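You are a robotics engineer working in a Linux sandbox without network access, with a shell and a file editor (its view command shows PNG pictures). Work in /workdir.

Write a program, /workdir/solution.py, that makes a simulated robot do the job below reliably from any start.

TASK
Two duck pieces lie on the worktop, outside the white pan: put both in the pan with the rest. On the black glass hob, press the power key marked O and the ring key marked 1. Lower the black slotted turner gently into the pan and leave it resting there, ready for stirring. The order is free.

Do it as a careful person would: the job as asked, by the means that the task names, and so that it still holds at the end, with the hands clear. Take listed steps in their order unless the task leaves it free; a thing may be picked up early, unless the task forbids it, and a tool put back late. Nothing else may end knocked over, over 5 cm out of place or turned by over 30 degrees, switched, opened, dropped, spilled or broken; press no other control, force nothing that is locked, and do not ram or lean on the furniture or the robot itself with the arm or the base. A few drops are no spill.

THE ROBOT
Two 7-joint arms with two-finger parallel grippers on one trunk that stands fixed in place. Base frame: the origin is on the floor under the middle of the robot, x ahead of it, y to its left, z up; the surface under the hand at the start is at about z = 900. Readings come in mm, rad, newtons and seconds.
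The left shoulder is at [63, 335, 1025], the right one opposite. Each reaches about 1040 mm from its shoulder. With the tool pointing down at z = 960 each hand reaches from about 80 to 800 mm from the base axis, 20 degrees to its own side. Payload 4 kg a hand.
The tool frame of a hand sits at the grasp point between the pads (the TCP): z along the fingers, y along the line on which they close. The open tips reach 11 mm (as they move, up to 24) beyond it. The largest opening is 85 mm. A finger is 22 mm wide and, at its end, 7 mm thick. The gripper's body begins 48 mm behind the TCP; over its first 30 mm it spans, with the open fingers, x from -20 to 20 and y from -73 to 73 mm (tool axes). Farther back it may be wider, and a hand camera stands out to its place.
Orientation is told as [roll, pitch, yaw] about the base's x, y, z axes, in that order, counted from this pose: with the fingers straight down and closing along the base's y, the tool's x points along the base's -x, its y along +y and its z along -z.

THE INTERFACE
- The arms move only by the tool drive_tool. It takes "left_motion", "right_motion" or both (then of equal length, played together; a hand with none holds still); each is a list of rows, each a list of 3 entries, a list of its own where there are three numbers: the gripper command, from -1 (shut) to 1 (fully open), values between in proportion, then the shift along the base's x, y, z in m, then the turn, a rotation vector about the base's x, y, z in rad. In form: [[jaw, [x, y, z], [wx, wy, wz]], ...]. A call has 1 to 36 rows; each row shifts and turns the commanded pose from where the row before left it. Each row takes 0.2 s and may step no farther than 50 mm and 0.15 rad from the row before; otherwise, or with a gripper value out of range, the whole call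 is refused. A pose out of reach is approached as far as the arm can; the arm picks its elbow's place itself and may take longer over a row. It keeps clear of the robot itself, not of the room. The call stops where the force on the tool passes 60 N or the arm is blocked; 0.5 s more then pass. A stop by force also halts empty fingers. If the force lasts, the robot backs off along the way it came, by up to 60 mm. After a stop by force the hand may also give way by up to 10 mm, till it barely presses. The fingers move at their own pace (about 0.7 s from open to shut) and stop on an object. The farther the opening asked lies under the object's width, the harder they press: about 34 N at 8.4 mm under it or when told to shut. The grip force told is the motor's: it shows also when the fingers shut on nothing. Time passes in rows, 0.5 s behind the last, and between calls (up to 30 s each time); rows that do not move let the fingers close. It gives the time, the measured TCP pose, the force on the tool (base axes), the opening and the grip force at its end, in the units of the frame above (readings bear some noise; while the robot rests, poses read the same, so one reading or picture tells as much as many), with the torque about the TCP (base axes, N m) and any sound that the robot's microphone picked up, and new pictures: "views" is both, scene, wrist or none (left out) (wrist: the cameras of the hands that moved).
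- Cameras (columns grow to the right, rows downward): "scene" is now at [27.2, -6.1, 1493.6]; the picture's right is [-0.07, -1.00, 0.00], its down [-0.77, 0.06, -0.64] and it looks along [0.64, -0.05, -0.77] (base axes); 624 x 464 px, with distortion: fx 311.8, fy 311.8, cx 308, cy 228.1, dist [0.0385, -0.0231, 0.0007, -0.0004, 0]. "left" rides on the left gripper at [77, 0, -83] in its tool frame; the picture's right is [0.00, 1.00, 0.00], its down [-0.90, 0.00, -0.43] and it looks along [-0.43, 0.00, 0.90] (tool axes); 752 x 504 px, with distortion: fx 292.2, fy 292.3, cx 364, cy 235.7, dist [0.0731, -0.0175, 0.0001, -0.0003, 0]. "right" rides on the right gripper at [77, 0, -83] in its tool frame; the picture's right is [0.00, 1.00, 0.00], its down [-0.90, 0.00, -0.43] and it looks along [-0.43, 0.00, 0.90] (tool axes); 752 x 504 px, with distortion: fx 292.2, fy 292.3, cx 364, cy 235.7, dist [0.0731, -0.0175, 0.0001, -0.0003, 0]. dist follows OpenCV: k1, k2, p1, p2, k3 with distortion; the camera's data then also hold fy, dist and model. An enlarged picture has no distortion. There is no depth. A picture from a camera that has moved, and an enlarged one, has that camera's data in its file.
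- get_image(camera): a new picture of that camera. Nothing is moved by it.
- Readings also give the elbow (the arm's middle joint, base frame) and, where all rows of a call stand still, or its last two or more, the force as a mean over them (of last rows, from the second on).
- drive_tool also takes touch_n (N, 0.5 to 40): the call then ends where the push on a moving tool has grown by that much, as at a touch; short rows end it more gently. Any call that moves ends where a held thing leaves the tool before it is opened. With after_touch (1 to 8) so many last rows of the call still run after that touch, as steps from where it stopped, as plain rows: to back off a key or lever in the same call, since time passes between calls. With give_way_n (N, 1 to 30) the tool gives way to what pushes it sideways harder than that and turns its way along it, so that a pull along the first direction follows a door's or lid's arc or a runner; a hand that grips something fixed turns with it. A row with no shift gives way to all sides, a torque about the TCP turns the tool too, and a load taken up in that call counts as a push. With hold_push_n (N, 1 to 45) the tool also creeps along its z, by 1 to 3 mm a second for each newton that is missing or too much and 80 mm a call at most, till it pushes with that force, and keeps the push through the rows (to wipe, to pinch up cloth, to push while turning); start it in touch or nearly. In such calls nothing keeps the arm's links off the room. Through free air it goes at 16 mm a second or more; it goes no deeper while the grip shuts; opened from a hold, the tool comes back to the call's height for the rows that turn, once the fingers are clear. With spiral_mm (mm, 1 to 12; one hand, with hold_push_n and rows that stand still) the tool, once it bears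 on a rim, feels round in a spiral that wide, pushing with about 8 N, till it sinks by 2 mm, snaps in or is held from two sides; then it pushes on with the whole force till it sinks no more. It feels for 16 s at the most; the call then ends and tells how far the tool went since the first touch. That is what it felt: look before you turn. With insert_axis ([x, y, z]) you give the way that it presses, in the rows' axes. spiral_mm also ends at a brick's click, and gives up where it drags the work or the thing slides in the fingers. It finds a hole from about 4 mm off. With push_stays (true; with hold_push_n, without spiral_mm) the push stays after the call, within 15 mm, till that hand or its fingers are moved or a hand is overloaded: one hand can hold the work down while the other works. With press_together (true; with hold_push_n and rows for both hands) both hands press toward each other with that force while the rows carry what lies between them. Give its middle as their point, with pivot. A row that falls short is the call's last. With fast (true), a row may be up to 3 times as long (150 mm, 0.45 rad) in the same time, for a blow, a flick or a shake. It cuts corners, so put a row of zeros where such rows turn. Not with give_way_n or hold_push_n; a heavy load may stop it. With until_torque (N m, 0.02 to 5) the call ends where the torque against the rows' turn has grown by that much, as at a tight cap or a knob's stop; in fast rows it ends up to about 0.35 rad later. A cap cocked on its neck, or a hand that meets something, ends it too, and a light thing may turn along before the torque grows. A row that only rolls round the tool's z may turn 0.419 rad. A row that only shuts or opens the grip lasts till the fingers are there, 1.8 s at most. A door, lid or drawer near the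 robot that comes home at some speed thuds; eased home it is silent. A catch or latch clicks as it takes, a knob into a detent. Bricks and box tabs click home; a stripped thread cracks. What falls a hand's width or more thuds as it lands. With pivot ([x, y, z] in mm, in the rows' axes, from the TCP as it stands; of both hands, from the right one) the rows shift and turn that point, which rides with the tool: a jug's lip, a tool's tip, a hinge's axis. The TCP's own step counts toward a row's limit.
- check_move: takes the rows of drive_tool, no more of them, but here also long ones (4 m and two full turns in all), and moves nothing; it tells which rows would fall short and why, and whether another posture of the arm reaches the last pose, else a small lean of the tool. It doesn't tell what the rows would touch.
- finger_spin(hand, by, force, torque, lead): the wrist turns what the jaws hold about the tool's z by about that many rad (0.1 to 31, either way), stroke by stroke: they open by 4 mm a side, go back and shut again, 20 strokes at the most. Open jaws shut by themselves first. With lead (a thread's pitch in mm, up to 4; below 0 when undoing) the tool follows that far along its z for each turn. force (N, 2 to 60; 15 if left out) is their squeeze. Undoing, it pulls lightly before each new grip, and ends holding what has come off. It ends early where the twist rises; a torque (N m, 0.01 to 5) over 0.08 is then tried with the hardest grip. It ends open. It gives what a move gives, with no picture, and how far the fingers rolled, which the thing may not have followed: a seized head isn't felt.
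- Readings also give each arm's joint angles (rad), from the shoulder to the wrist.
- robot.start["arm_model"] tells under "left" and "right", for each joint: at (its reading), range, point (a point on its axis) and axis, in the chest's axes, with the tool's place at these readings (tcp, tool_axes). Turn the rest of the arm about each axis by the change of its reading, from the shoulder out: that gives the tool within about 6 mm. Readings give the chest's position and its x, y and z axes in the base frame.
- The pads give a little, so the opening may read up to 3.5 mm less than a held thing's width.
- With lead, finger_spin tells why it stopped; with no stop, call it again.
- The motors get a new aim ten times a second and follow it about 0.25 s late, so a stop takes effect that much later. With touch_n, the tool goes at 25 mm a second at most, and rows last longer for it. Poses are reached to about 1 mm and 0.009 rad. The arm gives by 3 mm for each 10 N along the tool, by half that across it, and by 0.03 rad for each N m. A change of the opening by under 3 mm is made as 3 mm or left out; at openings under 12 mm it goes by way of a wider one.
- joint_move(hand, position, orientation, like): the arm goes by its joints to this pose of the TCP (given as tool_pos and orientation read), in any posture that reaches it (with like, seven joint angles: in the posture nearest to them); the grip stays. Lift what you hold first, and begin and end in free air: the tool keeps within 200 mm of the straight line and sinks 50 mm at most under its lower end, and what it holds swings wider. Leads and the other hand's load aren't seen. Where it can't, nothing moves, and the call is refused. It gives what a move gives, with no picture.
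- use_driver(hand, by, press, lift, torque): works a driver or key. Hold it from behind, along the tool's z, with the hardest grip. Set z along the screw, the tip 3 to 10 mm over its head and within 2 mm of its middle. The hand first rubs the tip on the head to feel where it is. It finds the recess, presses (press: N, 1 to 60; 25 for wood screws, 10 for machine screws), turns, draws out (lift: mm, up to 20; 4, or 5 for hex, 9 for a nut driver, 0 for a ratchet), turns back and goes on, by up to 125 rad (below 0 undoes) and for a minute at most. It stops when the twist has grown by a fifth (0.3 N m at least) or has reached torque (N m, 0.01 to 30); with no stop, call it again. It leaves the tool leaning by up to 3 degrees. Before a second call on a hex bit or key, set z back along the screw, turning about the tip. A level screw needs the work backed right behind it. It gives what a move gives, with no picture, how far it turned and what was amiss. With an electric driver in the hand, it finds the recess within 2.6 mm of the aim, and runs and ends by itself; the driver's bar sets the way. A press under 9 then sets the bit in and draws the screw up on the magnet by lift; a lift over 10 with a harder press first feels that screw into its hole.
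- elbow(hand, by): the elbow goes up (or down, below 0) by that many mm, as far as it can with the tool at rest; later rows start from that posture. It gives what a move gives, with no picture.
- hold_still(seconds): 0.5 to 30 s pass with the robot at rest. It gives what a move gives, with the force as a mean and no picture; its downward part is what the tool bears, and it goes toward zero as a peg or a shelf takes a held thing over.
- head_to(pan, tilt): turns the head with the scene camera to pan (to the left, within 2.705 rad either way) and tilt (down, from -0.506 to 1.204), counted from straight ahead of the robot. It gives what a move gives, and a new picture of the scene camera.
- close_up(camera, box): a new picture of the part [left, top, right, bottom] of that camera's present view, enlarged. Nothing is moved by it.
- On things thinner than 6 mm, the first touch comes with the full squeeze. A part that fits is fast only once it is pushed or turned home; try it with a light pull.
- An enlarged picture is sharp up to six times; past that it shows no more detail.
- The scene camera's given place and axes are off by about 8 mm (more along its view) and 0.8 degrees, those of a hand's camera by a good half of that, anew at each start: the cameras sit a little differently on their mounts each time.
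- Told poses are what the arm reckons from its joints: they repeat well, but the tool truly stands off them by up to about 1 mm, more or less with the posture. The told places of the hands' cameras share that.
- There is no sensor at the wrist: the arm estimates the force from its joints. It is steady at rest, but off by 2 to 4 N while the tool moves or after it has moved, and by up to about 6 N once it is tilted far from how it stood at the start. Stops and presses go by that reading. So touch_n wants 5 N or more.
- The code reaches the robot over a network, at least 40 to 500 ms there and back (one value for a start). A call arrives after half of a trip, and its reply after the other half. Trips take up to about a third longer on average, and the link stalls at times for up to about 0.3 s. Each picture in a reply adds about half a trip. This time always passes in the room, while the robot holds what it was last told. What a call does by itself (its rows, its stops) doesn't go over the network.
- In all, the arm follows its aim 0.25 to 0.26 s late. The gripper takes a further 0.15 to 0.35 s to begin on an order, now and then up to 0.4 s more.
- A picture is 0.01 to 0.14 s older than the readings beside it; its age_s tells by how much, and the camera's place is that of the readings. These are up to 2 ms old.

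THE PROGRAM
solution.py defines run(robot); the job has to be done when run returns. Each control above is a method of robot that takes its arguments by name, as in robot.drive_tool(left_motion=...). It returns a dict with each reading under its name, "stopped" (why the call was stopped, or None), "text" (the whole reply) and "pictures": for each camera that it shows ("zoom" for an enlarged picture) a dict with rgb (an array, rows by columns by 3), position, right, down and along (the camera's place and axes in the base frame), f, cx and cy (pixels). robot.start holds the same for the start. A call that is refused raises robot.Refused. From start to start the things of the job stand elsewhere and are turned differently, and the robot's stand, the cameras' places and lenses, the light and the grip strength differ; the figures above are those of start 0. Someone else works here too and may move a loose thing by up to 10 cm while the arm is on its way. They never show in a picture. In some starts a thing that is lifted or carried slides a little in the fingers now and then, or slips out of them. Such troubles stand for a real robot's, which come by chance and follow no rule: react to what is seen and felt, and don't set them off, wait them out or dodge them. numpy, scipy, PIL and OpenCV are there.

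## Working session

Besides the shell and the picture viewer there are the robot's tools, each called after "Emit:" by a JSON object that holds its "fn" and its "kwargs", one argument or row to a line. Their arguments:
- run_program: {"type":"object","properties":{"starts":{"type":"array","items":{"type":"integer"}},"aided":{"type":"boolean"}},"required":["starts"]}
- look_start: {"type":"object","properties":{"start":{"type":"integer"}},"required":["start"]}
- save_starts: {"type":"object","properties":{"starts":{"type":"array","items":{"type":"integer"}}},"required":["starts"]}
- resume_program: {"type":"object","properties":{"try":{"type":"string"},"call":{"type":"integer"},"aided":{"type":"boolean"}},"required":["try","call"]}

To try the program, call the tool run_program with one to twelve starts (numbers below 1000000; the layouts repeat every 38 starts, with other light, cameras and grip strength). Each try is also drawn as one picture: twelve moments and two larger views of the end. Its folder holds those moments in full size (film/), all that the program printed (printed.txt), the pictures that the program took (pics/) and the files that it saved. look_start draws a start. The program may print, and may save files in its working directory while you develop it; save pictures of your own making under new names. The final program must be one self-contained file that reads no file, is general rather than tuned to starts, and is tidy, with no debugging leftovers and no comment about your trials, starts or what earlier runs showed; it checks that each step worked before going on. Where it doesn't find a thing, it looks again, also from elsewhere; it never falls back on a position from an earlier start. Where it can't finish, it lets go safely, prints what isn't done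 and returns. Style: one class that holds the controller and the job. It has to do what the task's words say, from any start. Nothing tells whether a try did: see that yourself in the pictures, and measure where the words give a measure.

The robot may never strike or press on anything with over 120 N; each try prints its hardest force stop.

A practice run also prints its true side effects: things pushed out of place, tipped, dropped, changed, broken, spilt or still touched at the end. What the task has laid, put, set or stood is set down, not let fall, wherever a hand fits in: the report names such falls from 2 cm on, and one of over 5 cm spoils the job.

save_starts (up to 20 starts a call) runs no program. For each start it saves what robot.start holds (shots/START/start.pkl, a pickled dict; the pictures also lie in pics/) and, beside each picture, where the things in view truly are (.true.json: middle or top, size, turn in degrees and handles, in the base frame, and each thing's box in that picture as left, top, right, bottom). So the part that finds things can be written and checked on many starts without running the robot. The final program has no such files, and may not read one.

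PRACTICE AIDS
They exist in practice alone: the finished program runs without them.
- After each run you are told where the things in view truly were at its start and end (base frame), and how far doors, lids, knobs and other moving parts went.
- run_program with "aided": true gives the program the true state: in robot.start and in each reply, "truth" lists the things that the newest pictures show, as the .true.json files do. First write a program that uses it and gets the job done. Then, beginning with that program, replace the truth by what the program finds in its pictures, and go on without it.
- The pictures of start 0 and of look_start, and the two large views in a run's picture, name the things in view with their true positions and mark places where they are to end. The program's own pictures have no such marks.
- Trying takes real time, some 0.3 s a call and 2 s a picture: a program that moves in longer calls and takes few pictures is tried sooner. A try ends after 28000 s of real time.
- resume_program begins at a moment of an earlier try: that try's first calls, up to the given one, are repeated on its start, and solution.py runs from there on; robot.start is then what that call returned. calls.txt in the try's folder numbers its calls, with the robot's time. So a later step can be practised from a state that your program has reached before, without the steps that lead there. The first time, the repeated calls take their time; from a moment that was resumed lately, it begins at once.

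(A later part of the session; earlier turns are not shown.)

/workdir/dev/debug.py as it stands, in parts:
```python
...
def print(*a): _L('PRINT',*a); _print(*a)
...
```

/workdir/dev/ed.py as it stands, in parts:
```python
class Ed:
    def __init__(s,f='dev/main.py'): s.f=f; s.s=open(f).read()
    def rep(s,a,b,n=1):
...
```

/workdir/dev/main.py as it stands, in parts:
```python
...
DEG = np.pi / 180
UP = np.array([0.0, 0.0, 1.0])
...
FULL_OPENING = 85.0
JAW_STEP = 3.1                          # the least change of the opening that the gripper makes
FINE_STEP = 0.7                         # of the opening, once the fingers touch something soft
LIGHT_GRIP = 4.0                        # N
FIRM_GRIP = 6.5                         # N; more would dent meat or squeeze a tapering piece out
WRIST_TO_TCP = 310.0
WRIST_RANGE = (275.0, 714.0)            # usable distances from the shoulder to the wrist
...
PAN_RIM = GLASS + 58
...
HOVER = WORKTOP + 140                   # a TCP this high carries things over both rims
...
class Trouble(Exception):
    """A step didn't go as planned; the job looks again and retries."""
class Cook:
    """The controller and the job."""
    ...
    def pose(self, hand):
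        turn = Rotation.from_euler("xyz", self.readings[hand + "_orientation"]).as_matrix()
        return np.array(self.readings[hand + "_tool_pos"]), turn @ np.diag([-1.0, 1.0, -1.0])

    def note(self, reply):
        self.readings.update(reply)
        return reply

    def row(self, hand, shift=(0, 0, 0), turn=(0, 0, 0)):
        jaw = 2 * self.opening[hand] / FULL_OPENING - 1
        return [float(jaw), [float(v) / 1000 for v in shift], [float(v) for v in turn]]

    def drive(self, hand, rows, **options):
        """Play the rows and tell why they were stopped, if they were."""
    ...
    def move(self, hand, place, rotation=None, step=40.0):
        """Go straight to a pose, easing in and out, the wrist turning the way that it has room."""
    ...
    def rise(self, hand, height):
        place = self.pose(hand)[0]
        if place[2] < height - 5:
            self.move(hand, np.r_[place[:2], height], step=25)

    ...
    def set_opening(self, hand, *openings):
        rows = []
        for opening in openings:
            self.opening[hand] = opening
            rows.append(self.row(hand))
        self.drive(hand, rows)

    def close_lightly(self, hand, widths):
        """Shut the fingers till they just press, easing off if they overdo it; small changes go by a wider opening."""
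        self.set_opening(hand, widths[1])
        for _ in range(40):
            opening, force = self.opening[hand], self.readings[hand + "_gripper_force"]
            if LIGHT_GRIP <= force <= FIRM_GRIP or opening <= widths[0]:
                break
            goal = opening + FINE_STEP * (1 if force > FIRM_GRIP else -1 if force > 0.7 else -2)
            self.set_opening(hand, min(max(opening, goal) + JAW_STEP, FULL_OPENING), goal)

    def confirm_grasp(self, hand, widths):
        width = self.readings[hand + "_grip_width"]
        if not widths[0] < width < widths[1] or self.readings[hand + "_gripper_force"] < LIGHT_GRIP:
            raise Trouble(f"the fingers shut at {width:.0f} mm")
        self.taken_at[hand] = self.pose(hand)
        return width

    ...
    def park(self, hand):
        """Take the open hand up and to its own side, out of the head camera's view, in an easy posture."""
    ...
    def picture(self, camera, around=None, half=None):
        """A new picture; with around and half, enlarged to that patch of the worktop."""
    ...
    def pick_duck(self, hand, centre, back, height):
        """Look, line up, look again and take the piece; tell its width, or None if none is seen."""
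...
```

```bash
cd /workdir; python3 - <<'E'
s=open('dev/main.py').read()
old=s[s.index('    def close_lightly'):s.index('    def confirm_grasp')]
new='''    def close_lightly(self, hand, widths):
        """Feel for a soft thing in fine steps, then ask for a set amount under its width.

        The jaws force their way to an opening only a little under the width, so that range is stepped over.
        Small changes go by way of a wider opening.
        """
        self.set_opening(hand, widths[1])
        for _ in range(120):
            opening, force = self.opening[hand], self.readings[hand + "_gripper_force"]
            if LIGHT_GRIP <= force <= FIRM_GRIP or opening <= widths[0]:
                break
            width = self.readings[hand + "_grip_width"] + force / PAD_STIFFNESS
            goal = width - SQUEEZE if force > TOUCH_GRIP else opening - FINE_STEP
            self.set_opening(hand, min(max(opening, width) + JAW_STEP, FULL_OPENING), goal)

'''
s=s.replace(old,new)
old=s[s.index('FINE_STEP = '):s.index('WRIST_TO_TCP = ')]
new='''FINE_STEP = 0.45                        # of the opening, while the fingers feel for something soft
SQUEEZE = 2.7                           # the opening asked lies this far under a soft thing's width
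PAD_STIFFNESS = 13.0                    # N/mm
TOUCH_GRIP = 0.7                        # N
LIGHT_GRIP = 4.0                        # N
FIRM_GRIP = 10.5                        # N; more would dent meat or squeeze a tapering piece out
'''
s=s.replace(old,new)
open('dev/main.py','w').write(s)
E
cat > dev/exp.py <<'E'


def run(robot):
    import time
    t0=time.time()
    c=Cook(robot); out=open('trials.txt','w')
    c.main,c.helper='right','left'; h='right'
    c.park('left'); c.park('right'); c.note(robot.head_to(pan=0.,tilt=.85)); c.picture('scene')
    truth=c.readings['truth']
    c.pan=np.array([t for t in truth if 'casserole' in t['name']][0]['centre']); c.pan[2]=PAN_RIM
    c.panel=(np.array([c.pan[0]-261,c.pan[1]-12,906]),0.)
    rng=np.random.default_rng(int(robot.start['left_tool_pos'][0]*10))
    trace=[]
    def so(hand,*o):
        Cook.set_opening(c,hand,*o); trace.append('%.2f/%.1f/%.1f'%(o[-1],c.readings[h+'_grip_width'],c.readings[h+'_gripper_force']))
    c.set_opening=so
    def close(hand,widths):
        for k in range(40):
            if time.time()-t0>limit: break
            trace.clear()
            Cook.close_lightly(c,hand,widths)
            c.note(robot.hold_still(seconds=1.0))
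            w,f=c.readings[h+'_grip_width'],c.readings[h+'_gripper_force']
            print(name,k,*trace,'| %.1f %.1f'%(w,f),file=out,flush=True)
            widths=(14,w+rng.uniform(2,3))
            c.set_opening(h,w+8)
        c.set_opening(h,w+18)
        raise Trouble('done')
    c.close_lightly=close
    for name,size,limit in (('thin',[36,30,29],900),('wedge',[31,39,25],1700)):
        T=[t for t in truth if t['name']=='duck piece' and t['size']==size]
        try:
            c.opening[h]=FULL_OPENING
            c.pick_duck(h,np.array(T[0]['centre']),25,HOVER+20)
        except Trouble as t: print(name,t)
        c.rise(h,HOVER)
E
cat dev/main.py dev/exp.py > solution.py
```

```text
(no output)
```

Emit:
{"fn": "run_program", "kwargs": {
  "starts": [115,119,66,80],
  "aided": true
}}

```text
start 115: the program ran to its end; ended at 1253 s after 748 calls; force stops 0; side effects: none; picture: runs/050_start115/film.png
truly, at the start (base frame, mm): duck piece middle [359.0, 72.0, 914.0], turned -92.0 degrees; shallow casserole pan middle [835.0, -158.0, 934.0], turned -90.0 degrees; duck piece middle [417.0, 100.0, 912.0], turned -91.0 degrees; hob power key middle [574.0, -40.0, 905.0], slid to -0.0 (shut 0.0, open 2.0); left zone key middle [574.0, -190.0, 905.0], slid to -0.0 (shut 0.0, open 2.0); slotted turner middle [691.0, 109.0, 916.0], turned -6.0 degrees; middle zone key middle [574.0, -245.0, 905.0], slid to -0.0 (shut 0.0, open 2.0); plus key middle [574.0, -125.0, 905.0], slid to -0.0 (shut 0.0, open 2.0); right zone key middle [574.0, -300.0, 905.0], slid to -0.0 (shut 0.0, open 2.0); minus key middle [574.0, -85.0, 905.0], slid to -0.0 (shut 0.0, open 2.0); duck piece middle [730.0, -184.0, 921.0], turned -90.0 degrees;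 duck piece middle [745.0, -238.0, 921.0], turned -90.0 degrees; duck piece middle [734.0, -94.0, 924.0], turned -90.0 degrees; duck piece middle [751.0, -155.0, 919.0], turned -90.0 degrees; duck piece middle [755.0, -201.0, 923.0], turned -90.0 degrees; spoon rest middle [693.0, -375.0, 915.0], turned -89.0 degrees
truly, at the end (base frame, mm): duck piece middle [357.0, 76.0, 914.0], turned -92.0 degrees; shallow casserole pan middle [835.0, -158.0, 934.0], turned -90.0 degrees; duck piece middle [417.0, 98.0, 912.0], turned -97.0 degrees; hob power key middle [574.0, -40.0, 905.0], slid to -0.0 (shut 0.0, open 2.0); left zone key middle [574.0, -190.0, 905.0], slid to -0.0 (shut 0.0, open 2.0); slotted turner middle [691.0, 109.0, 916.0], turned -6.0 degrees; minus key middle [574.0, -85.0, 905.0], slid to -0.0 (shut 0.0, open 2.0); measuring jug middle [650.0, 665.0, 972.0], turned -102.0 degrees; plus key middle [574.0, -125.0, 905.0], slid to -0.0 (shut 0.0, open 2.0); steel mixing bowl middle [665.0, 350.0, 950.0], turned -90.0 degrees; whisk middle [700.0, 520.0, 927.0], turned 178.0 degrees; top drawer unit drawer middle [590.0, 300.0, 777.0], slid to 0.0 (shut 0.0, open 635.0); middle zone key middle [574.0, -245.0, 905.0], slid to -0.0 (shut 0.0, open 2.0); duck piece middle [771.0, -82.0, 920.0], turned -90.0 degrees; duck piece middle [795.0, -46.0, 925.0], turned -90.0 degrees; kettle switch middle [789.0, 680.0, 938.0], turned to 0.0 degrees (shut 0.0, open 14.0)
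truly, parts that move: hob power key slides from 0 (shut) to 2 (open) mm: -0 at the start, -0 to -0 on the way, -0 at the end; left zone key slides from 0 (shut) to 2 (open) mm: -0 at the start, -0 to -0 on the way, -0 at the end; middle zone key slides from 0 (shut) to 2 (open) mm: -0 at the start, -0 to -0 on the way, -0 at the end; plus key slides from 0 (shut) to 2 (open) mm: -0 at the start, -0 to -0 on the way, -0 at the end; right zone key slides from 0 (shut) to 2 (open) mm: -0 at the start, -0 to -0 on the way, -0 at the end; minus key slides from 0 (shut) to 2 (open) mm: -0 at the start, -0 to -0 on the way, -0 at the end; kettle switch turns from 0 (shut) to 14 (open) degrees: 0 at the start, 0 to 0 on the way, 0 at the end; top pan drawer unit pan drawer slides from 0 (shut) to 635 (open) mm: 0 at the start, 0 to 0 on the way, 0 at the end
thin done
wedge done

start 119: the program ran to its end; ended at 1261 s after 762 calls; force stops 0; side effects: none; picture: runs/050_start119/film.png
truly, at the start (base frame, mm): duck piece middle [432.0, -17.0, 914.0], turned -6.0 degrees; shallow casserole pan middle [835.0, -158.0, 934.0], turned -90.0 degrees; duck piece middle [509.0, -271.0, 912.0], turned -95.0 degrees; hob power key middle [574.0, -40.0, 905.0], slid to -0.0 (shut 0.0, open 2.0); left zone key middle [574.0, -190.0, 905.0], slid to -0.0 (shut 0.0, open 2.0); slotted turner middle [703.0, 103.0, 916.0], turned 1.0 degrees; right zone key middle [574.0, -300.0, 905.0], slid to -0.0 (shut 0.0, open 2.0); middle zone key middle [574.0, -245.0, 905.0], slid to -0.0 (shut 0.0, open 2.0); minus key middle [574.0, -85.0, 905.0], slid to -0.0 (shut 0.0, open 2.0); plus key middle [574.0, -125.0, 905.0], slid to -0.0 (shut 0.0, open 2.0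); spoon rest middle [693.0, -375.0, 915.0], turned -89.0 degrees
truly, at the end (base frame, mm): duck piece middle [430.0, -18.0, 914.0], turned -10.0 degrees; shallow casserole pan middle [835.0, -158.0, 934.0], turned -90.0 degrees; duck piece middle [512.0, -271.0, 912.0], turned -94.0 degrees; hob power key middle [574.0, -40.0, 905.0], slid to -0.0 (shut 0.0, open 2.0); left zone key middle [574.0, -190.0, 905.0], slid to -0.0 (shut 0.0, open 2.0); slotted turner middle [703.0, 103.0, 916.0], turned 1.0 degrees; middle zone key middle [574.0, -245.0, 905.0], slid to -0.0 (shut 0.0, open 2.0); right zone key middle [574.0, -300.0, 905.0], slid to -0.0 (shut 0.0, open 2.0); plus key middle [574.0, -125.0, 905.0], slid to -0.0 (shut 0.0, open 2.0); minus key middle [574.0, -85.0, 905.0], slid to -0.0 (shut 0.0, open 2.0); spoon rest middle [693.0, -375.0, 915.0], turned -89.0 degrees; duck piece middle [755.0, -201.0, 923.0], turned -90.0 degrees; duck piece middle [769.0, -255.0, 924.0], turned -90.0 degrees; duck piece middle [751.0, -155.0, 919.0], turned -90.0 degrees; duck piece middle [770.0, -217.0, 920.0], turned -90.0 degrees; measuring jug middle [650.0, 665.0, 972.0], turned -102.0 degrees
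truly, parts that move: hob power key slides from 0 (shut) to 2 (open) mm: -0 at the start, -0 to -0 on the way, -0 at the end; left zone key slides from 0 (shut) to 2 (open) mm: -0 at the start, -0 to -0 on the way, -0 at the end; right zone key slides from 0 (shut) to 2 (open) mm: -0 at the start, -0 to -0 on the way, -0 at the end; middle zone key slides from 0 (shut) to 2 (open) mm: -0 at the start, -0 to -0 on the way, -0 at the end; minus key slides from 0 (shut) to 2 (open) mm: -0 at the start, -0 to -0 on the way, -0 at the end; plus key slides from 0 (shut) to 2 (open) mm: -0 at the start, -0 to -0 on the way, -0 at the end; kettle switch turns from 0 (shut) to 14 (open) degrees: 0 at the start, 0 to 0 on the way, 0 at the end; top pan drawer unit pan drawer slides from 0 (shut) to 635 (open) mm: 0 at the start, 0 to 0 on the way, 0 at the end
thin done
wedge done

start 66: the program ran to its end; ended at 1167 s after 770 calls; force stops 0; side effects: duck broken; picture: runs/050_start66/film.png
truly, at the start (base frame, mm): duck piece middle [367.0, 22.0, 914.0], turned -44.0 degrees; shallow casserole pan middle [785.0, -208.0, 934.0], turned -90.0 degrees; duck piece middle [268.0, -183.0, 912.0], turned -69.0 degrees; hob power key middle [524.0, -90.0, 905.0], slid to -0.0 (shut 0.0, open 2.0); left zone key middle [524.0, -240.0, 905.0], slid to -0.0 (shut 0.0, open 2.0); slotted turner middle [688.0, 123.0, 916.0], turned -2.0 degrees; minus key middle [524.0, -135.0, 905.0], slid to -0.0 (shut 0.0, open 2.0); plus key middle [524.0, -175.0, 905.0], slid to -0.0 (shut 0.0, open 2.0); middle zone key middle [524.0, -295.0, 905.0], slid to -0.0 (shut 0.0, open 2.0); right zone key middle [524.0, -350.0, 905.0], slid to -0.0 (shut 0.0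, open 2.0); steel mixing bowl middle [615.0, 300.0, 950.0], turned -90.0 degrees
truly, at the end (base frame, mm): duck piece middle [364.0, 22.0, 914.0], turned -46.0 degrees; shallow casserole pan middle [785.0, -208.0, 934.0], turned -90.0 degrees; duck piece middle [268.0, -182.0, 912.0], turned -82.0 degrees; hob power key middle [524.0, -90.0, 905.0], slid to -0.0 (shut 0.0, open 2.0); left zone key middle [524.0, -240.0, 905.0], slid to -0.0 (shut 0.0, open 2.0); slotted turner middle [688.0, 123.0, 916.0], turned -2.0 degrees; measuring jug middle [600.0, 615.0, 972.0], turned -102.0 degrees; plus key middle [524.0, -175.0, 905.0], slid to -0.0 (shut 0.0, open 2.0); minus key middle [524.0, -135.0, 905.0], slid to -0.0 (shut 0.0, open 2.0); middle zone key middle [524.0, -295.0, 905.0], slid to -0.0 (shut 0.0, open 2.0); right zone key middle [524.0, -350.0, 905.0], slid to -0.0 (shut 0.0, open 2.0); whisk middle [650.0, 470.0, 927.0], turned 178.0 degrees; kettle switch middle [739.0, 630.0, 938.0], turned to 0.0 degrees (shut 0.0, open 14.0); steel mixing bowl middle [615.0, 300.0, 950.0], turned -90.0 degrees; kettle lid middle [842.0, 589.0, 1115.0], turned to -0.0 degrees (shut 0.0, open 82.0); kettle middle [820.0, 571.0, 1014.0], turned -140.0 degrees
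truly, parts that move: hob power key slides from 0 (shut) to 2 (open) mm: -0 at the start, -0 to -0 on the way, -0 at the end; left zone key slides from 0 (shut) to 2 (open) mm: -0 at the start, -0 to -0 on the way, -0 at the end; minus key slides from 0 (shut) to 2 (open) mm: -0 at the start, -0 to -0 on the way, -0 at the end; plus key slides from 0 (shut) to 2 (open) mm: -0 at the start, -0 to -0 on the way, -0 at the end; middle zone key slides from 0 (shut) to 2 (open) mm: -0 at the start, -0 to -0 on the way, -0 at the end; right zone key slides from 0 (shut) to 2 (open) mm: -0 at the start, -0 to -0 on the way, -0 at the end; kettle switch turns from 0 (shut) to 14 (open) degrees: 0 at the start, 0 to 0 on the way, 0 at the end; kettle lid turns from 0 (shut) to 82 (open) degrees: -0 at the start, -0 to -0 on the way, -0 at the end
thin done
wedge done

start 80: the program ran to its end; ended at 1212 s after 771 calls; force stops 0; side effects: none; picture: runs/050_start80/film.png
truly, at the start (base frame, mm): duck piece middle [274.0, 45.0, 914.0], turned -11.0 degrees; shallow casserole pan middle [785.0, -158.0, 934.0], turned -90.0 degrees; duck piece middle [373.0, -157.0, 912.0], turned 119.0 degrees; hob power key middle [524.0, -40.0, 905.0], slid to -0.0 (shut 0.0, open 2.0); left zone key middle [524.0, -190.0, 905.0], slid to -0.0 (shut 0.0, open 2.0); slotted turner middle [660.0, 140.0, 916.0], turned -178.0 degrees; minus key middle [524.0, -85.0, 905.0], slid to -0.0 (shut 0.0, open 2.0); plus key middle [524.0, -125.0, 905.0], slid to -0.0 (shut 0.0, open 2.0); middle zone key middle [524.0, -245.0, 905.0], slid to -0.0 (shut 0.0, open 2.0); right zone key middle [524.0, -300.0, 905.0], slid to -0.0 (shut 0.0, open 2.0); duck piece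 middle [684.0, -94.0, 924.0], turned -90.0 degrees; duck piece middle [714.0, -55.0, 924.0], turned -90.0 degrees; steel mixing bowl middle [615.0, 350.0, 950.0], turned -90.0 degrees; duck piece middle [706.0, -91.0, 920.0], turned -90.0 degrees; duck piece middle [721.0, -82.0, 920.0], turned -90.0 degrees
truly, at the end (base frame, mm): duck piece middle [273.0, 45.0, 914.0], turned -14.0 degrees; shallow casserole pan middle [785.0, -158.0, 934.0], turned -90.0 degrees; duck piece middle [373.0, -154.0, 912.0], turned 118.0 degrees; hob power key middle [524.0, -40.0, 905.0], slid to -0.0 (shut 0.0, open 2.0); left zone key middle [524.0, -190.0, 905.0], slid to -0.0 (shut 0.0, open 2.0); slotted turner middle [660.0, 140.0, 916.0], turned -178.0 degrees; plus key middle [524.0, -125.0, 905.0], slid to -0.0 (shut 0.0, open 2.0); minus key middle [524.0, -85.0, 905.0], slid to -0.0 (shut 0.0, open 2.0); middle zone key middle [524.0, -245.0, 905.0], slid to -0.0 (shut 0.0, open 2.0); right zone key middle [524.0, -300.0, 905.0], slid to -0.0 (shut 0.0, open 2.0); measuring jug middle [600.0, 665.0, 972.0], turned -102.0 degrees; duck piece middle [684.0, -94.0, 924.0], turned -90.0 degrees; whisk middle [650.0, 520.0, 927.0], turned 178.0 degrees; steel mixing bowl middle [615.0, 350.0, 950.0], turned -90.0 degrees; duck piece middle [701.0, -155.0, 919.0], turned -90.0 degrees; duck piece middle [705.0, -201.0, 923.0], turned -90.0 degrees
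truly, parts that move: hob power key slides from 0 (shut) to 2 (open) mm: -0 at the start, -0 to -0 on the way, -0 at the end; left zone key slides from 0 (shut) to 2 (open) mm: -0 at the start, -0 to -0 on the way, -0 at the end; minus key slides from 0 (shut) to 2 (open) mm: -0 at the start, -0 to -0 on the way, -0 at the end; plus key slides from 0 (shut) to 2 (open) mm: -0 at the start, -0 to -0 on the way, -0 at the end; middle zone key slides from 0 (shut) to 2 (open) mm: -0 at the start, -0 to -0 on the way, -0 at the end; right zone key slides from 0 (shut) to 2 (open) mm: -0 at the start, -0 to -0 on the way, -0 at the end; kettle switch turns from 0 (shut) to 14 (open) degrees: 0 at the start, 0 to 0 on the way, 0 at the end; kettle lid turns from 0 (shut) to 82 (open) degrees: -0 at the start, -0 to -0 on the way, -0 at the end
thin done
wedge done
```

```bash
cd /workdir; cat > dev/t44.py <<'E'
import glob,sys,numpy as np
run=sys.argv[1]
for f in sorted(glob.glob(f'runs/{run}_start*/trials.txt')):
    print(f)
    for name in ('thin','wedge'):
        L=[l for l in open(f) if l.startswith(name)]
        fin=[];n=[]
        for l in L:
            a,b=l.split('|'); T=[tuple(map(float,x.split('/'))) for x in a.split()[2:]]
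            fin.append(float(b.split()[1])); n.append(len(T))
            if max(t[2] for t in T)>11.5 or fin[-1]>11.5 or fin[-1]<3.5: print('    ',name,a.split()[1],*a.split()[2:][-6:],'|',b.strip())
        print('  ',name,len(L),'final',np.percentile(fin,[0,10,50,90,100]).round(1),'steps',np.median(n))
E
python3 dev/t44.py 050; head -c 2500 runs/050_start66/trials.txt
```

```text
runs/050_start115/trials.txt
     thin 24 21.22/21.6/0.1 20.77/20.8/0.0 20.32/20.8/0.0 19.87/20.4/2.3 17.88/19.6/13.1 17.91/20.0/7.9 | 20.0 7.6
   thin 40 final [5.4 6.4 7.6 9.2 9.9] steps 7.0
     wedge 2 34.85/34.8/0.1 34.40/35.2/0.1 33.95/34.0/0.1 33.50/34.0/1.1 31.38/32.4/11.8 30.61/32.0/6.7 | 32.0 7.2
     wedge 3 34.00/33.6/0.0 33.55/33.6/0.2 33.10/33.2/0.2 32.65/33.2/1.6 30.62/31.6/11.6 29.79/31.6/7.2 | 31.6 7.2
   wedge 40 final [ 4.5  4.8  6.1  7.7 11.5] steps 7.0
runs/050_start119/trials.txt
   thin 40 final [5.2 6.1 6.8 7.9 9.5] steps 7.0
     wedge 0 31.96/31.9/0.0 31.51/31.6/0.5 31.06/31.6/0.9 28.97/30.4/11.3 28.57/29.1/21.5 28.05/30.1/5.3 | 30.1 5.0
     wedge 18 31.51/31.6/0.0 31.06/30.7/0.1 30.61/31.3/0.0 30.16/30.4/0.9 27.77/28.8/12.0 27.02/29.1/6.9 | 29.1 6.2
   wedge 40 final [4.4 5.  6.2 7.6 9.2] steps 7.0
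runs/050_start66/trials.txt
   thin 40 final [ 5.9  6.8  8.1  9.5 10. ] steps 7.0
     wedge 0 34.03/34.0/0.5 33.58/34.0/0.6 33.13/33.6/1.8 31.04/32.0/14.3 30.40/31.6/2.3 29.08/30.8/8.0 | 30.8 8.0
     wedge 5 32.76/32.4/0.1 32.31/32.4/0.0 31.86/32.4/0.0 31.41/32.0/0.9 29.37/30.8/13.0 29.10/30.8/7.7 | 30.8 8.0
     wedge 14 31.34/31.2/0.0 30.89/31.2/0.1 30.44/30.8/1.2 28.19/29.6/14.0 27.98/34.0/0.1 27.53/28.8/7.1 | 28.8 7.0
   wedge 40 final [5.2 6.  6.8 8.5 9.3] steps 7.0
runs/050_start80/trials.txt
   thin 40 final [5.8 6.2 6.6 7.3 8.7] steps 7.0
   wedge 40 final [4.6 5.2 6.  6.8 7.7] steps 7.0
thin 0 29.75/30.4/0.1 29.30/29.2/0.0 28.85/29.2/0.0 28.40/28.4/0.1 27.95/28.4/0.0 27.50/27.2/0.1 27.05/26.8/0.1 26.60/26.8/0.2 26.15/26.0/0.1 25.70/26.0/0.0 25.25/24.8/0.1 24.80/24.8/0.2 24.35/24.8/0.1 23.90/24.0/0.0 23.45/24.0/0.1 23.00/22.8/0.1 22.55/23.2/0.0 22.10/22.0/0.1 21.65/21.2/0.0 21.20/21.2/0.0 20.75/21.2/0.1 20.30/20.4/2.1 17.86/20.0/9.4 | 20.0 9.8
thin 1 22.42/22.0/0.0 21.97/22.0/0.0 21.52/21.2/0.1 21.07/21.2/0.0 20.62/20.4/1.0 17.78/20.0/7.2 | 20.0 7.3
thin 2 22.46/22.4/0.0 22.01/22.4/0.0 21.56/21.2/0.0 21.11/21.2/0.0 20.66/20.8/0.6 20.21/20.4/2.3 17.88/20.0/9.1 | 20.0 9.2
thin 3 22.97/23.2/0.2 22.52/22.4/0.1 22.07/22.4/0.0 21.62/21.6/0.1 21.17/21.6/0.1 20.72/20.8/0.3 20.27/20.4/1.0 17.78/20.0/7.4 | 20.0 7.6
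thin 4 22.58/22.4/0.0 22.13/22.4/0.2 21.68/21.6/0.1 21.23/21.6/0.2 20.78/20.8/0.1 20.33/20.4/1.6 17.82/20.0/7.3 | 20.0 7.2
thin 5 22.82/22.4/0.0 22.37/22.4/0.1 21.92/21.6/0.0 21.47/21.6/0.1 21.02/21.2/0.0 20.57/20.8/1.0 18.18/20.0/7.8 | 20.0 7.8
thin 6 22.03/22.4/0.0 21.58/21.6/0.1 21.13/20.8/0.0 20.68/21.2/0.0 20.23/20.4/0.8 17.76/20.0/8.6 | 20.0 8.0
thin 7 22.73/22.4/0.1 22.28/22.4/0.1 21.83/22.0/0.1 21.38/21.6/0.0 20.93/21.2/0.1 20.48/20.8/0.0 20.03/20.4/1.8 17.84/20.0/8.5 | 20.0 8.2
thin 8 22.72/22.4/0.0 22.27/22.4/0.1 21.82/21.6/0.0 21.37/21.6/0.1 20.92/20.8/0.2 20.47/20.8/0.8 18.16/20.0/9.3 | 20.0 8.8
thin 9 22.75/23.2/0.0 22.30/22.4/0.2 21.85/22.4/0.1 21.40/21.6/0.0 20.95/21.2/0.0 20.50/20.8/0.2 20.05/20.4/2.3 17.88/20.0/10.8 18.13/20.0/9.7 | 20.0 9.6
thin 10 22.46/22.0/0.1 22.01/22.0/0.0 21.56/22.0/0.1 21.11/21.2/0.1 20.66/21.2/0.0 20.21/20.4/1.2 17.79/20.0/7.4 | 20.0 7.8
thin 11 22.54/22.4/0.0 22.09/21.6/0.0 21.64/21.6/0.1 21.19/21.6/0.0 20.74/20.8/0.4 20.29/20.8/0.2 19.84/20.4/1.9 17.85/20.0/9.1 | 20.0 8.7
thin 12 22.27/22.0/0.0 21.82/22.0/0.0 21.37/21.2/0.0 20.92/21.2/0.1 20.47/20.8/1.1 18.18/20.0/7.3 | 20.0 6.8
thin 13 22.81/22.4/0.0 22.36/22.4/0.1 21.91/22.4/0.1 21.46/21.2/0.0 21.01/21.2/0.0 20.56/20.8/0.6 20.11/20.8/1.0 18.18/20.0/7.1 | 20.0 6.5
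thin 14 22.61/22.4/0.1 22.16/22.8/0.0 21.71/21.6/0.1 21.26/21.6/0.0 20.81/20.8/0.5 20.36/20.8/0.1 19.91/20.4/1.1 17.78/20.0/10.2 | 20.0 10.0
thin 15 22.90/23.2/0.0 22.45/22.0/0.2 22.00/22.0/0.0 21.55/21.2/0.1 21.10/21.2/0.0 20.65/21.2/0.1 20.20/20.4/1.3 17.80/20.0/10.7 18.12/20.0/6.0 | 20.0 5.9
thin 16 22.24/22.4/0.0 21.79/21.6/0.0 21.34/21.6/0.1 20.89/20.8/0.0 20.44/20.8/0.9 18.17/20.0/9.7 | 20.0 9.2
thin 17 22.19/22.0/0.1 21.74/22.0/0.1 21.29/21.2/0.0 20.84/21.2/0.1 20.39/20.4/1.0 
```

```bash
cd /workdir; ls -l --time-style=full-iso runs/050_start*/{trials.txt,film.png,calls.txt} | awk '{print $7,$9}'; nproc; grep -h "^wedge [0-2] " runs/050_start*/trials.txt | awk '{printf "%s %s ...", $1,$2; for(i=NF-6;i<=NF;i++) printf " %s",$i; print ""}'; ls runs | grep ^036; ls dev
```

```text
00:00:00.000000000 runs/050_start115/calls.txt
00:00:00.000000000 runs/050_start115/film.png
03:21:17.501486814 runs/050_start115/trials.txt
00:00:00.000000000 runs/050_start119/calls.txt
00:00:00.000000000 runs/050_start119/film.png
03:22:40.865344950 runs/050_start119/trials.txt
00:00:00.000000000 runs/050_start66/calls.txt
00:00:00.000000000 runs/050_start66/film.png
03:19:57.255092837 runs/050_start66/trials.txt
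00:00:00.000000000 runs/050_start80/calls.txt
00:00:00.000000000 runs/050_start80/film.png
03:20:54.945396080 runs/050_start80/trials.txt
2
wedge 0 ... 35.20/35.2/0.0 34.75/35.2/0.1 34.30/34.0/1.1 31.38/33.2/5.2 | 33.2 4.7
wedge 1 ... 34.40/34.8/0.2 33.95/34.0/0.0 33.50/34.0/1.2 31.39/33.2/4.3 | 33.2 4.8
wedge 2 ... 33.95/34.0/0.1 33.50/34.0/1.1 31.38/32.4/11.8 30.61/32.0/6.7 | 32.0 7.2
wedge 0 ... 31.06/31.6/0.9 28.97/30.4/11.3 28.57/29.1/21.5 28.05/30.1/5.3 | 30.1 5.0
wedge 1 ... 30.91/31.6/0.2 30.46/30.7/0.1 30.01/30.4/1.4 27.81/29.4/4.6 | 29.4 5.4
wedge 2 ... 30.89/31.3/0.0 30.44/30.7/0.1 29.99/30.4/1.3 27.80/29.4/6.2 | 29.4 6.2
wedge 0 ... 33.13/33.6/1.8 31.04/32.0/14.3 30.40/31.6/2.3 29.08/30.8/8.0 | 30.8 8.0
wedge 1 ... 32.25/32.0/0.0 31.80/32.0/0.0 31.35/31.6/1.4 29.01/30.8/6.3 | 30.8 6.4
wedge 2 ... 32.63/33.2/0.1 32.18/32.0/0.1 31.73/31.6/1.1 28.98/30.8/7.7 | 30.8 7.9
wedge 0 ... 32.39/32.4/0.1 31.94/32.4/0.1 31.49/32.0/0.8 29.36/31.2/6.3 | 31.2 6.1
wedge 1 ... 32.20/32.0/0.1 31.75/32.0/0.1 31.30/31.6/1.6 29.02/31.2/6.1 | 31.2 6.2
wedge 2 ... 32.13/32.0/0.0 31.68/32.0/0.0 31.23/31.6/1.3 29.00/31.2/5.8 | 31.2 6.2
036_start68
036_start77
036_start78
036_start86
036_start90
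036_start92
base.py
cam.py
cat.py
debug.py
duckset.pkl
e1.py
e2.py
e3.py
e4.py
e5.py
e6.py
e7.py
ed.py
exp.py
exp_duck.py
exp_grip.py
exp_slip.py
exp_slip2.py
m0.png
m12.png
m18.png
m24.png
m30.png
m36.png
m6.png
main.py
main_v1.py
main_v2.py
main_v3.py
main_v4.py
main_v5.py
main_v6.py
main_v7.py
mkset.py
mont.py
off.py
resume_head.py
show.sh
t.py
t1.py
t10.py
t11.py
t11b.py
t12.py
t13.py
t14.py
t15.py
t16.py
t17.py
t18.py
t19.py
t2.py
t20.py
t21.py
t22.py
t23.py
t24.py
t25.py
t26.py
t27.py
t3.py
t30.py
t31.py
t32.py
t33.py
t34.py
t35.py
t36.py
t37.py
t38.py
t39.py
t4.py
t40.py
t41.py
t42.py
t43.py
t44.py
t5.py
t6.py
t7.py
t8.py
t9.py
tab.py
v.png
v2.png
```

```bash
cd /workdir; cat > dev/exp.py <<'E'


def run(robot):
    import time
    t0=time.time()
    c=Cook(robot); out=open('trials.txt','w')
    c.main,c.helper='right','left'; h='right'
    c.park('left'); c.park('right'); c.note(robot.head_to(pan=0.,tilt=.85)); c.picture('scene')
    truth=c.readings['truth']
    c.pan=np.array([t for t in truth if 'casserole' in t['name']][0]['centre']); c.pan[2]=PAN_RIM
    c.panel=(np.array([c.pan[0]-261,c.pan[1]-12,906]),0.)
    rng=np.random.default_rng(int(robot.start['left_tool_pos'][0]*10))
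    trace=[]
    W=lambda:c.readings[h+'_grip_width']; F=lambda:c.readings[h+'_gripper_force']
    def so(*o):
        t=c.readings['time']; c.set_opening(h,*o); trace.append('%.2f/%.1f/%.1f/%.1f'%(o[-1],W(),F(),c.readings['time']-t))
    def closing(first,seat,squeeze,firm):
        so(first)
        for _ in range(120):
            o,f=c.opening[h],F()
            if 4<=f<=firm or o<=14: break
            w=W()+min(f,12)/13
            if f<.7: so(o+JAW_STEP,o-FINE_STEP)
            else:
                so(max(o,w)+JAW_STEP,w-(seat if f<4 else squeeze)); so(*[c.opening[h]]*3)
    def close(hand,widths):
        home,R=c.pose(h); first=widths[1]-4
        for k in range(100):
            if time.time()-t0>limit: break
            trace.clear(); v='QRP'[k%3]
            closing(first,*{'Q':(3.5,3.5,14),'R':(3.9,2.9,8.5),'P':(3.1,3.1,12)}[v])
            if c.opening[h]<=14.1: print(name,'lost',file=out,flush=True); break
            res=[W(),F()]; here,now=c.pose(h)
            c.move(h,here+12*UP,step=25); res+=[W(),F()]
            c.drive(h,[c.row(h,(0,4*s,0)) for s in (1,1,-1,-1)*8]); res+=[W(),F()]
            c.move(h,here,step=6)
            print(name,k,v,*trace,'|',*res,file=out,flush=True)
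            w=res[0]; c.opening[h]=w+16; c.set_opening(h,w+16)
            c.move(h,home,Rotation.from_euler('z',rng.uniform(-7,7)*DEG).as_matrix()@R)
            first=w+5+rng.uniform(0,.45)
        c.set_opening(h,W()+18)
        raise Trouble('done')
    c.close_lightly=close
    for name,size,limit in (('wedge',[31,39,25],700),('wedge',[31,39,25],1400),('wedge',[31,39,25],2100)):
        c.park(h); c.picture('scene')
        T=[t for t in c.readings['truth'] if t['name']=='duck piece' and t['size']==size]
        try:
            c.opening[h]=FULL_OPENING
            c.pick_duck(h,np.array(T[0]['centre']),25,HOVER+20)
        except Trouble as t: print(name,t)
        c.rise(h,HOVER)
E
cat dev/main.py dev/exp.py > solution.py
```

```text
(no output)
```

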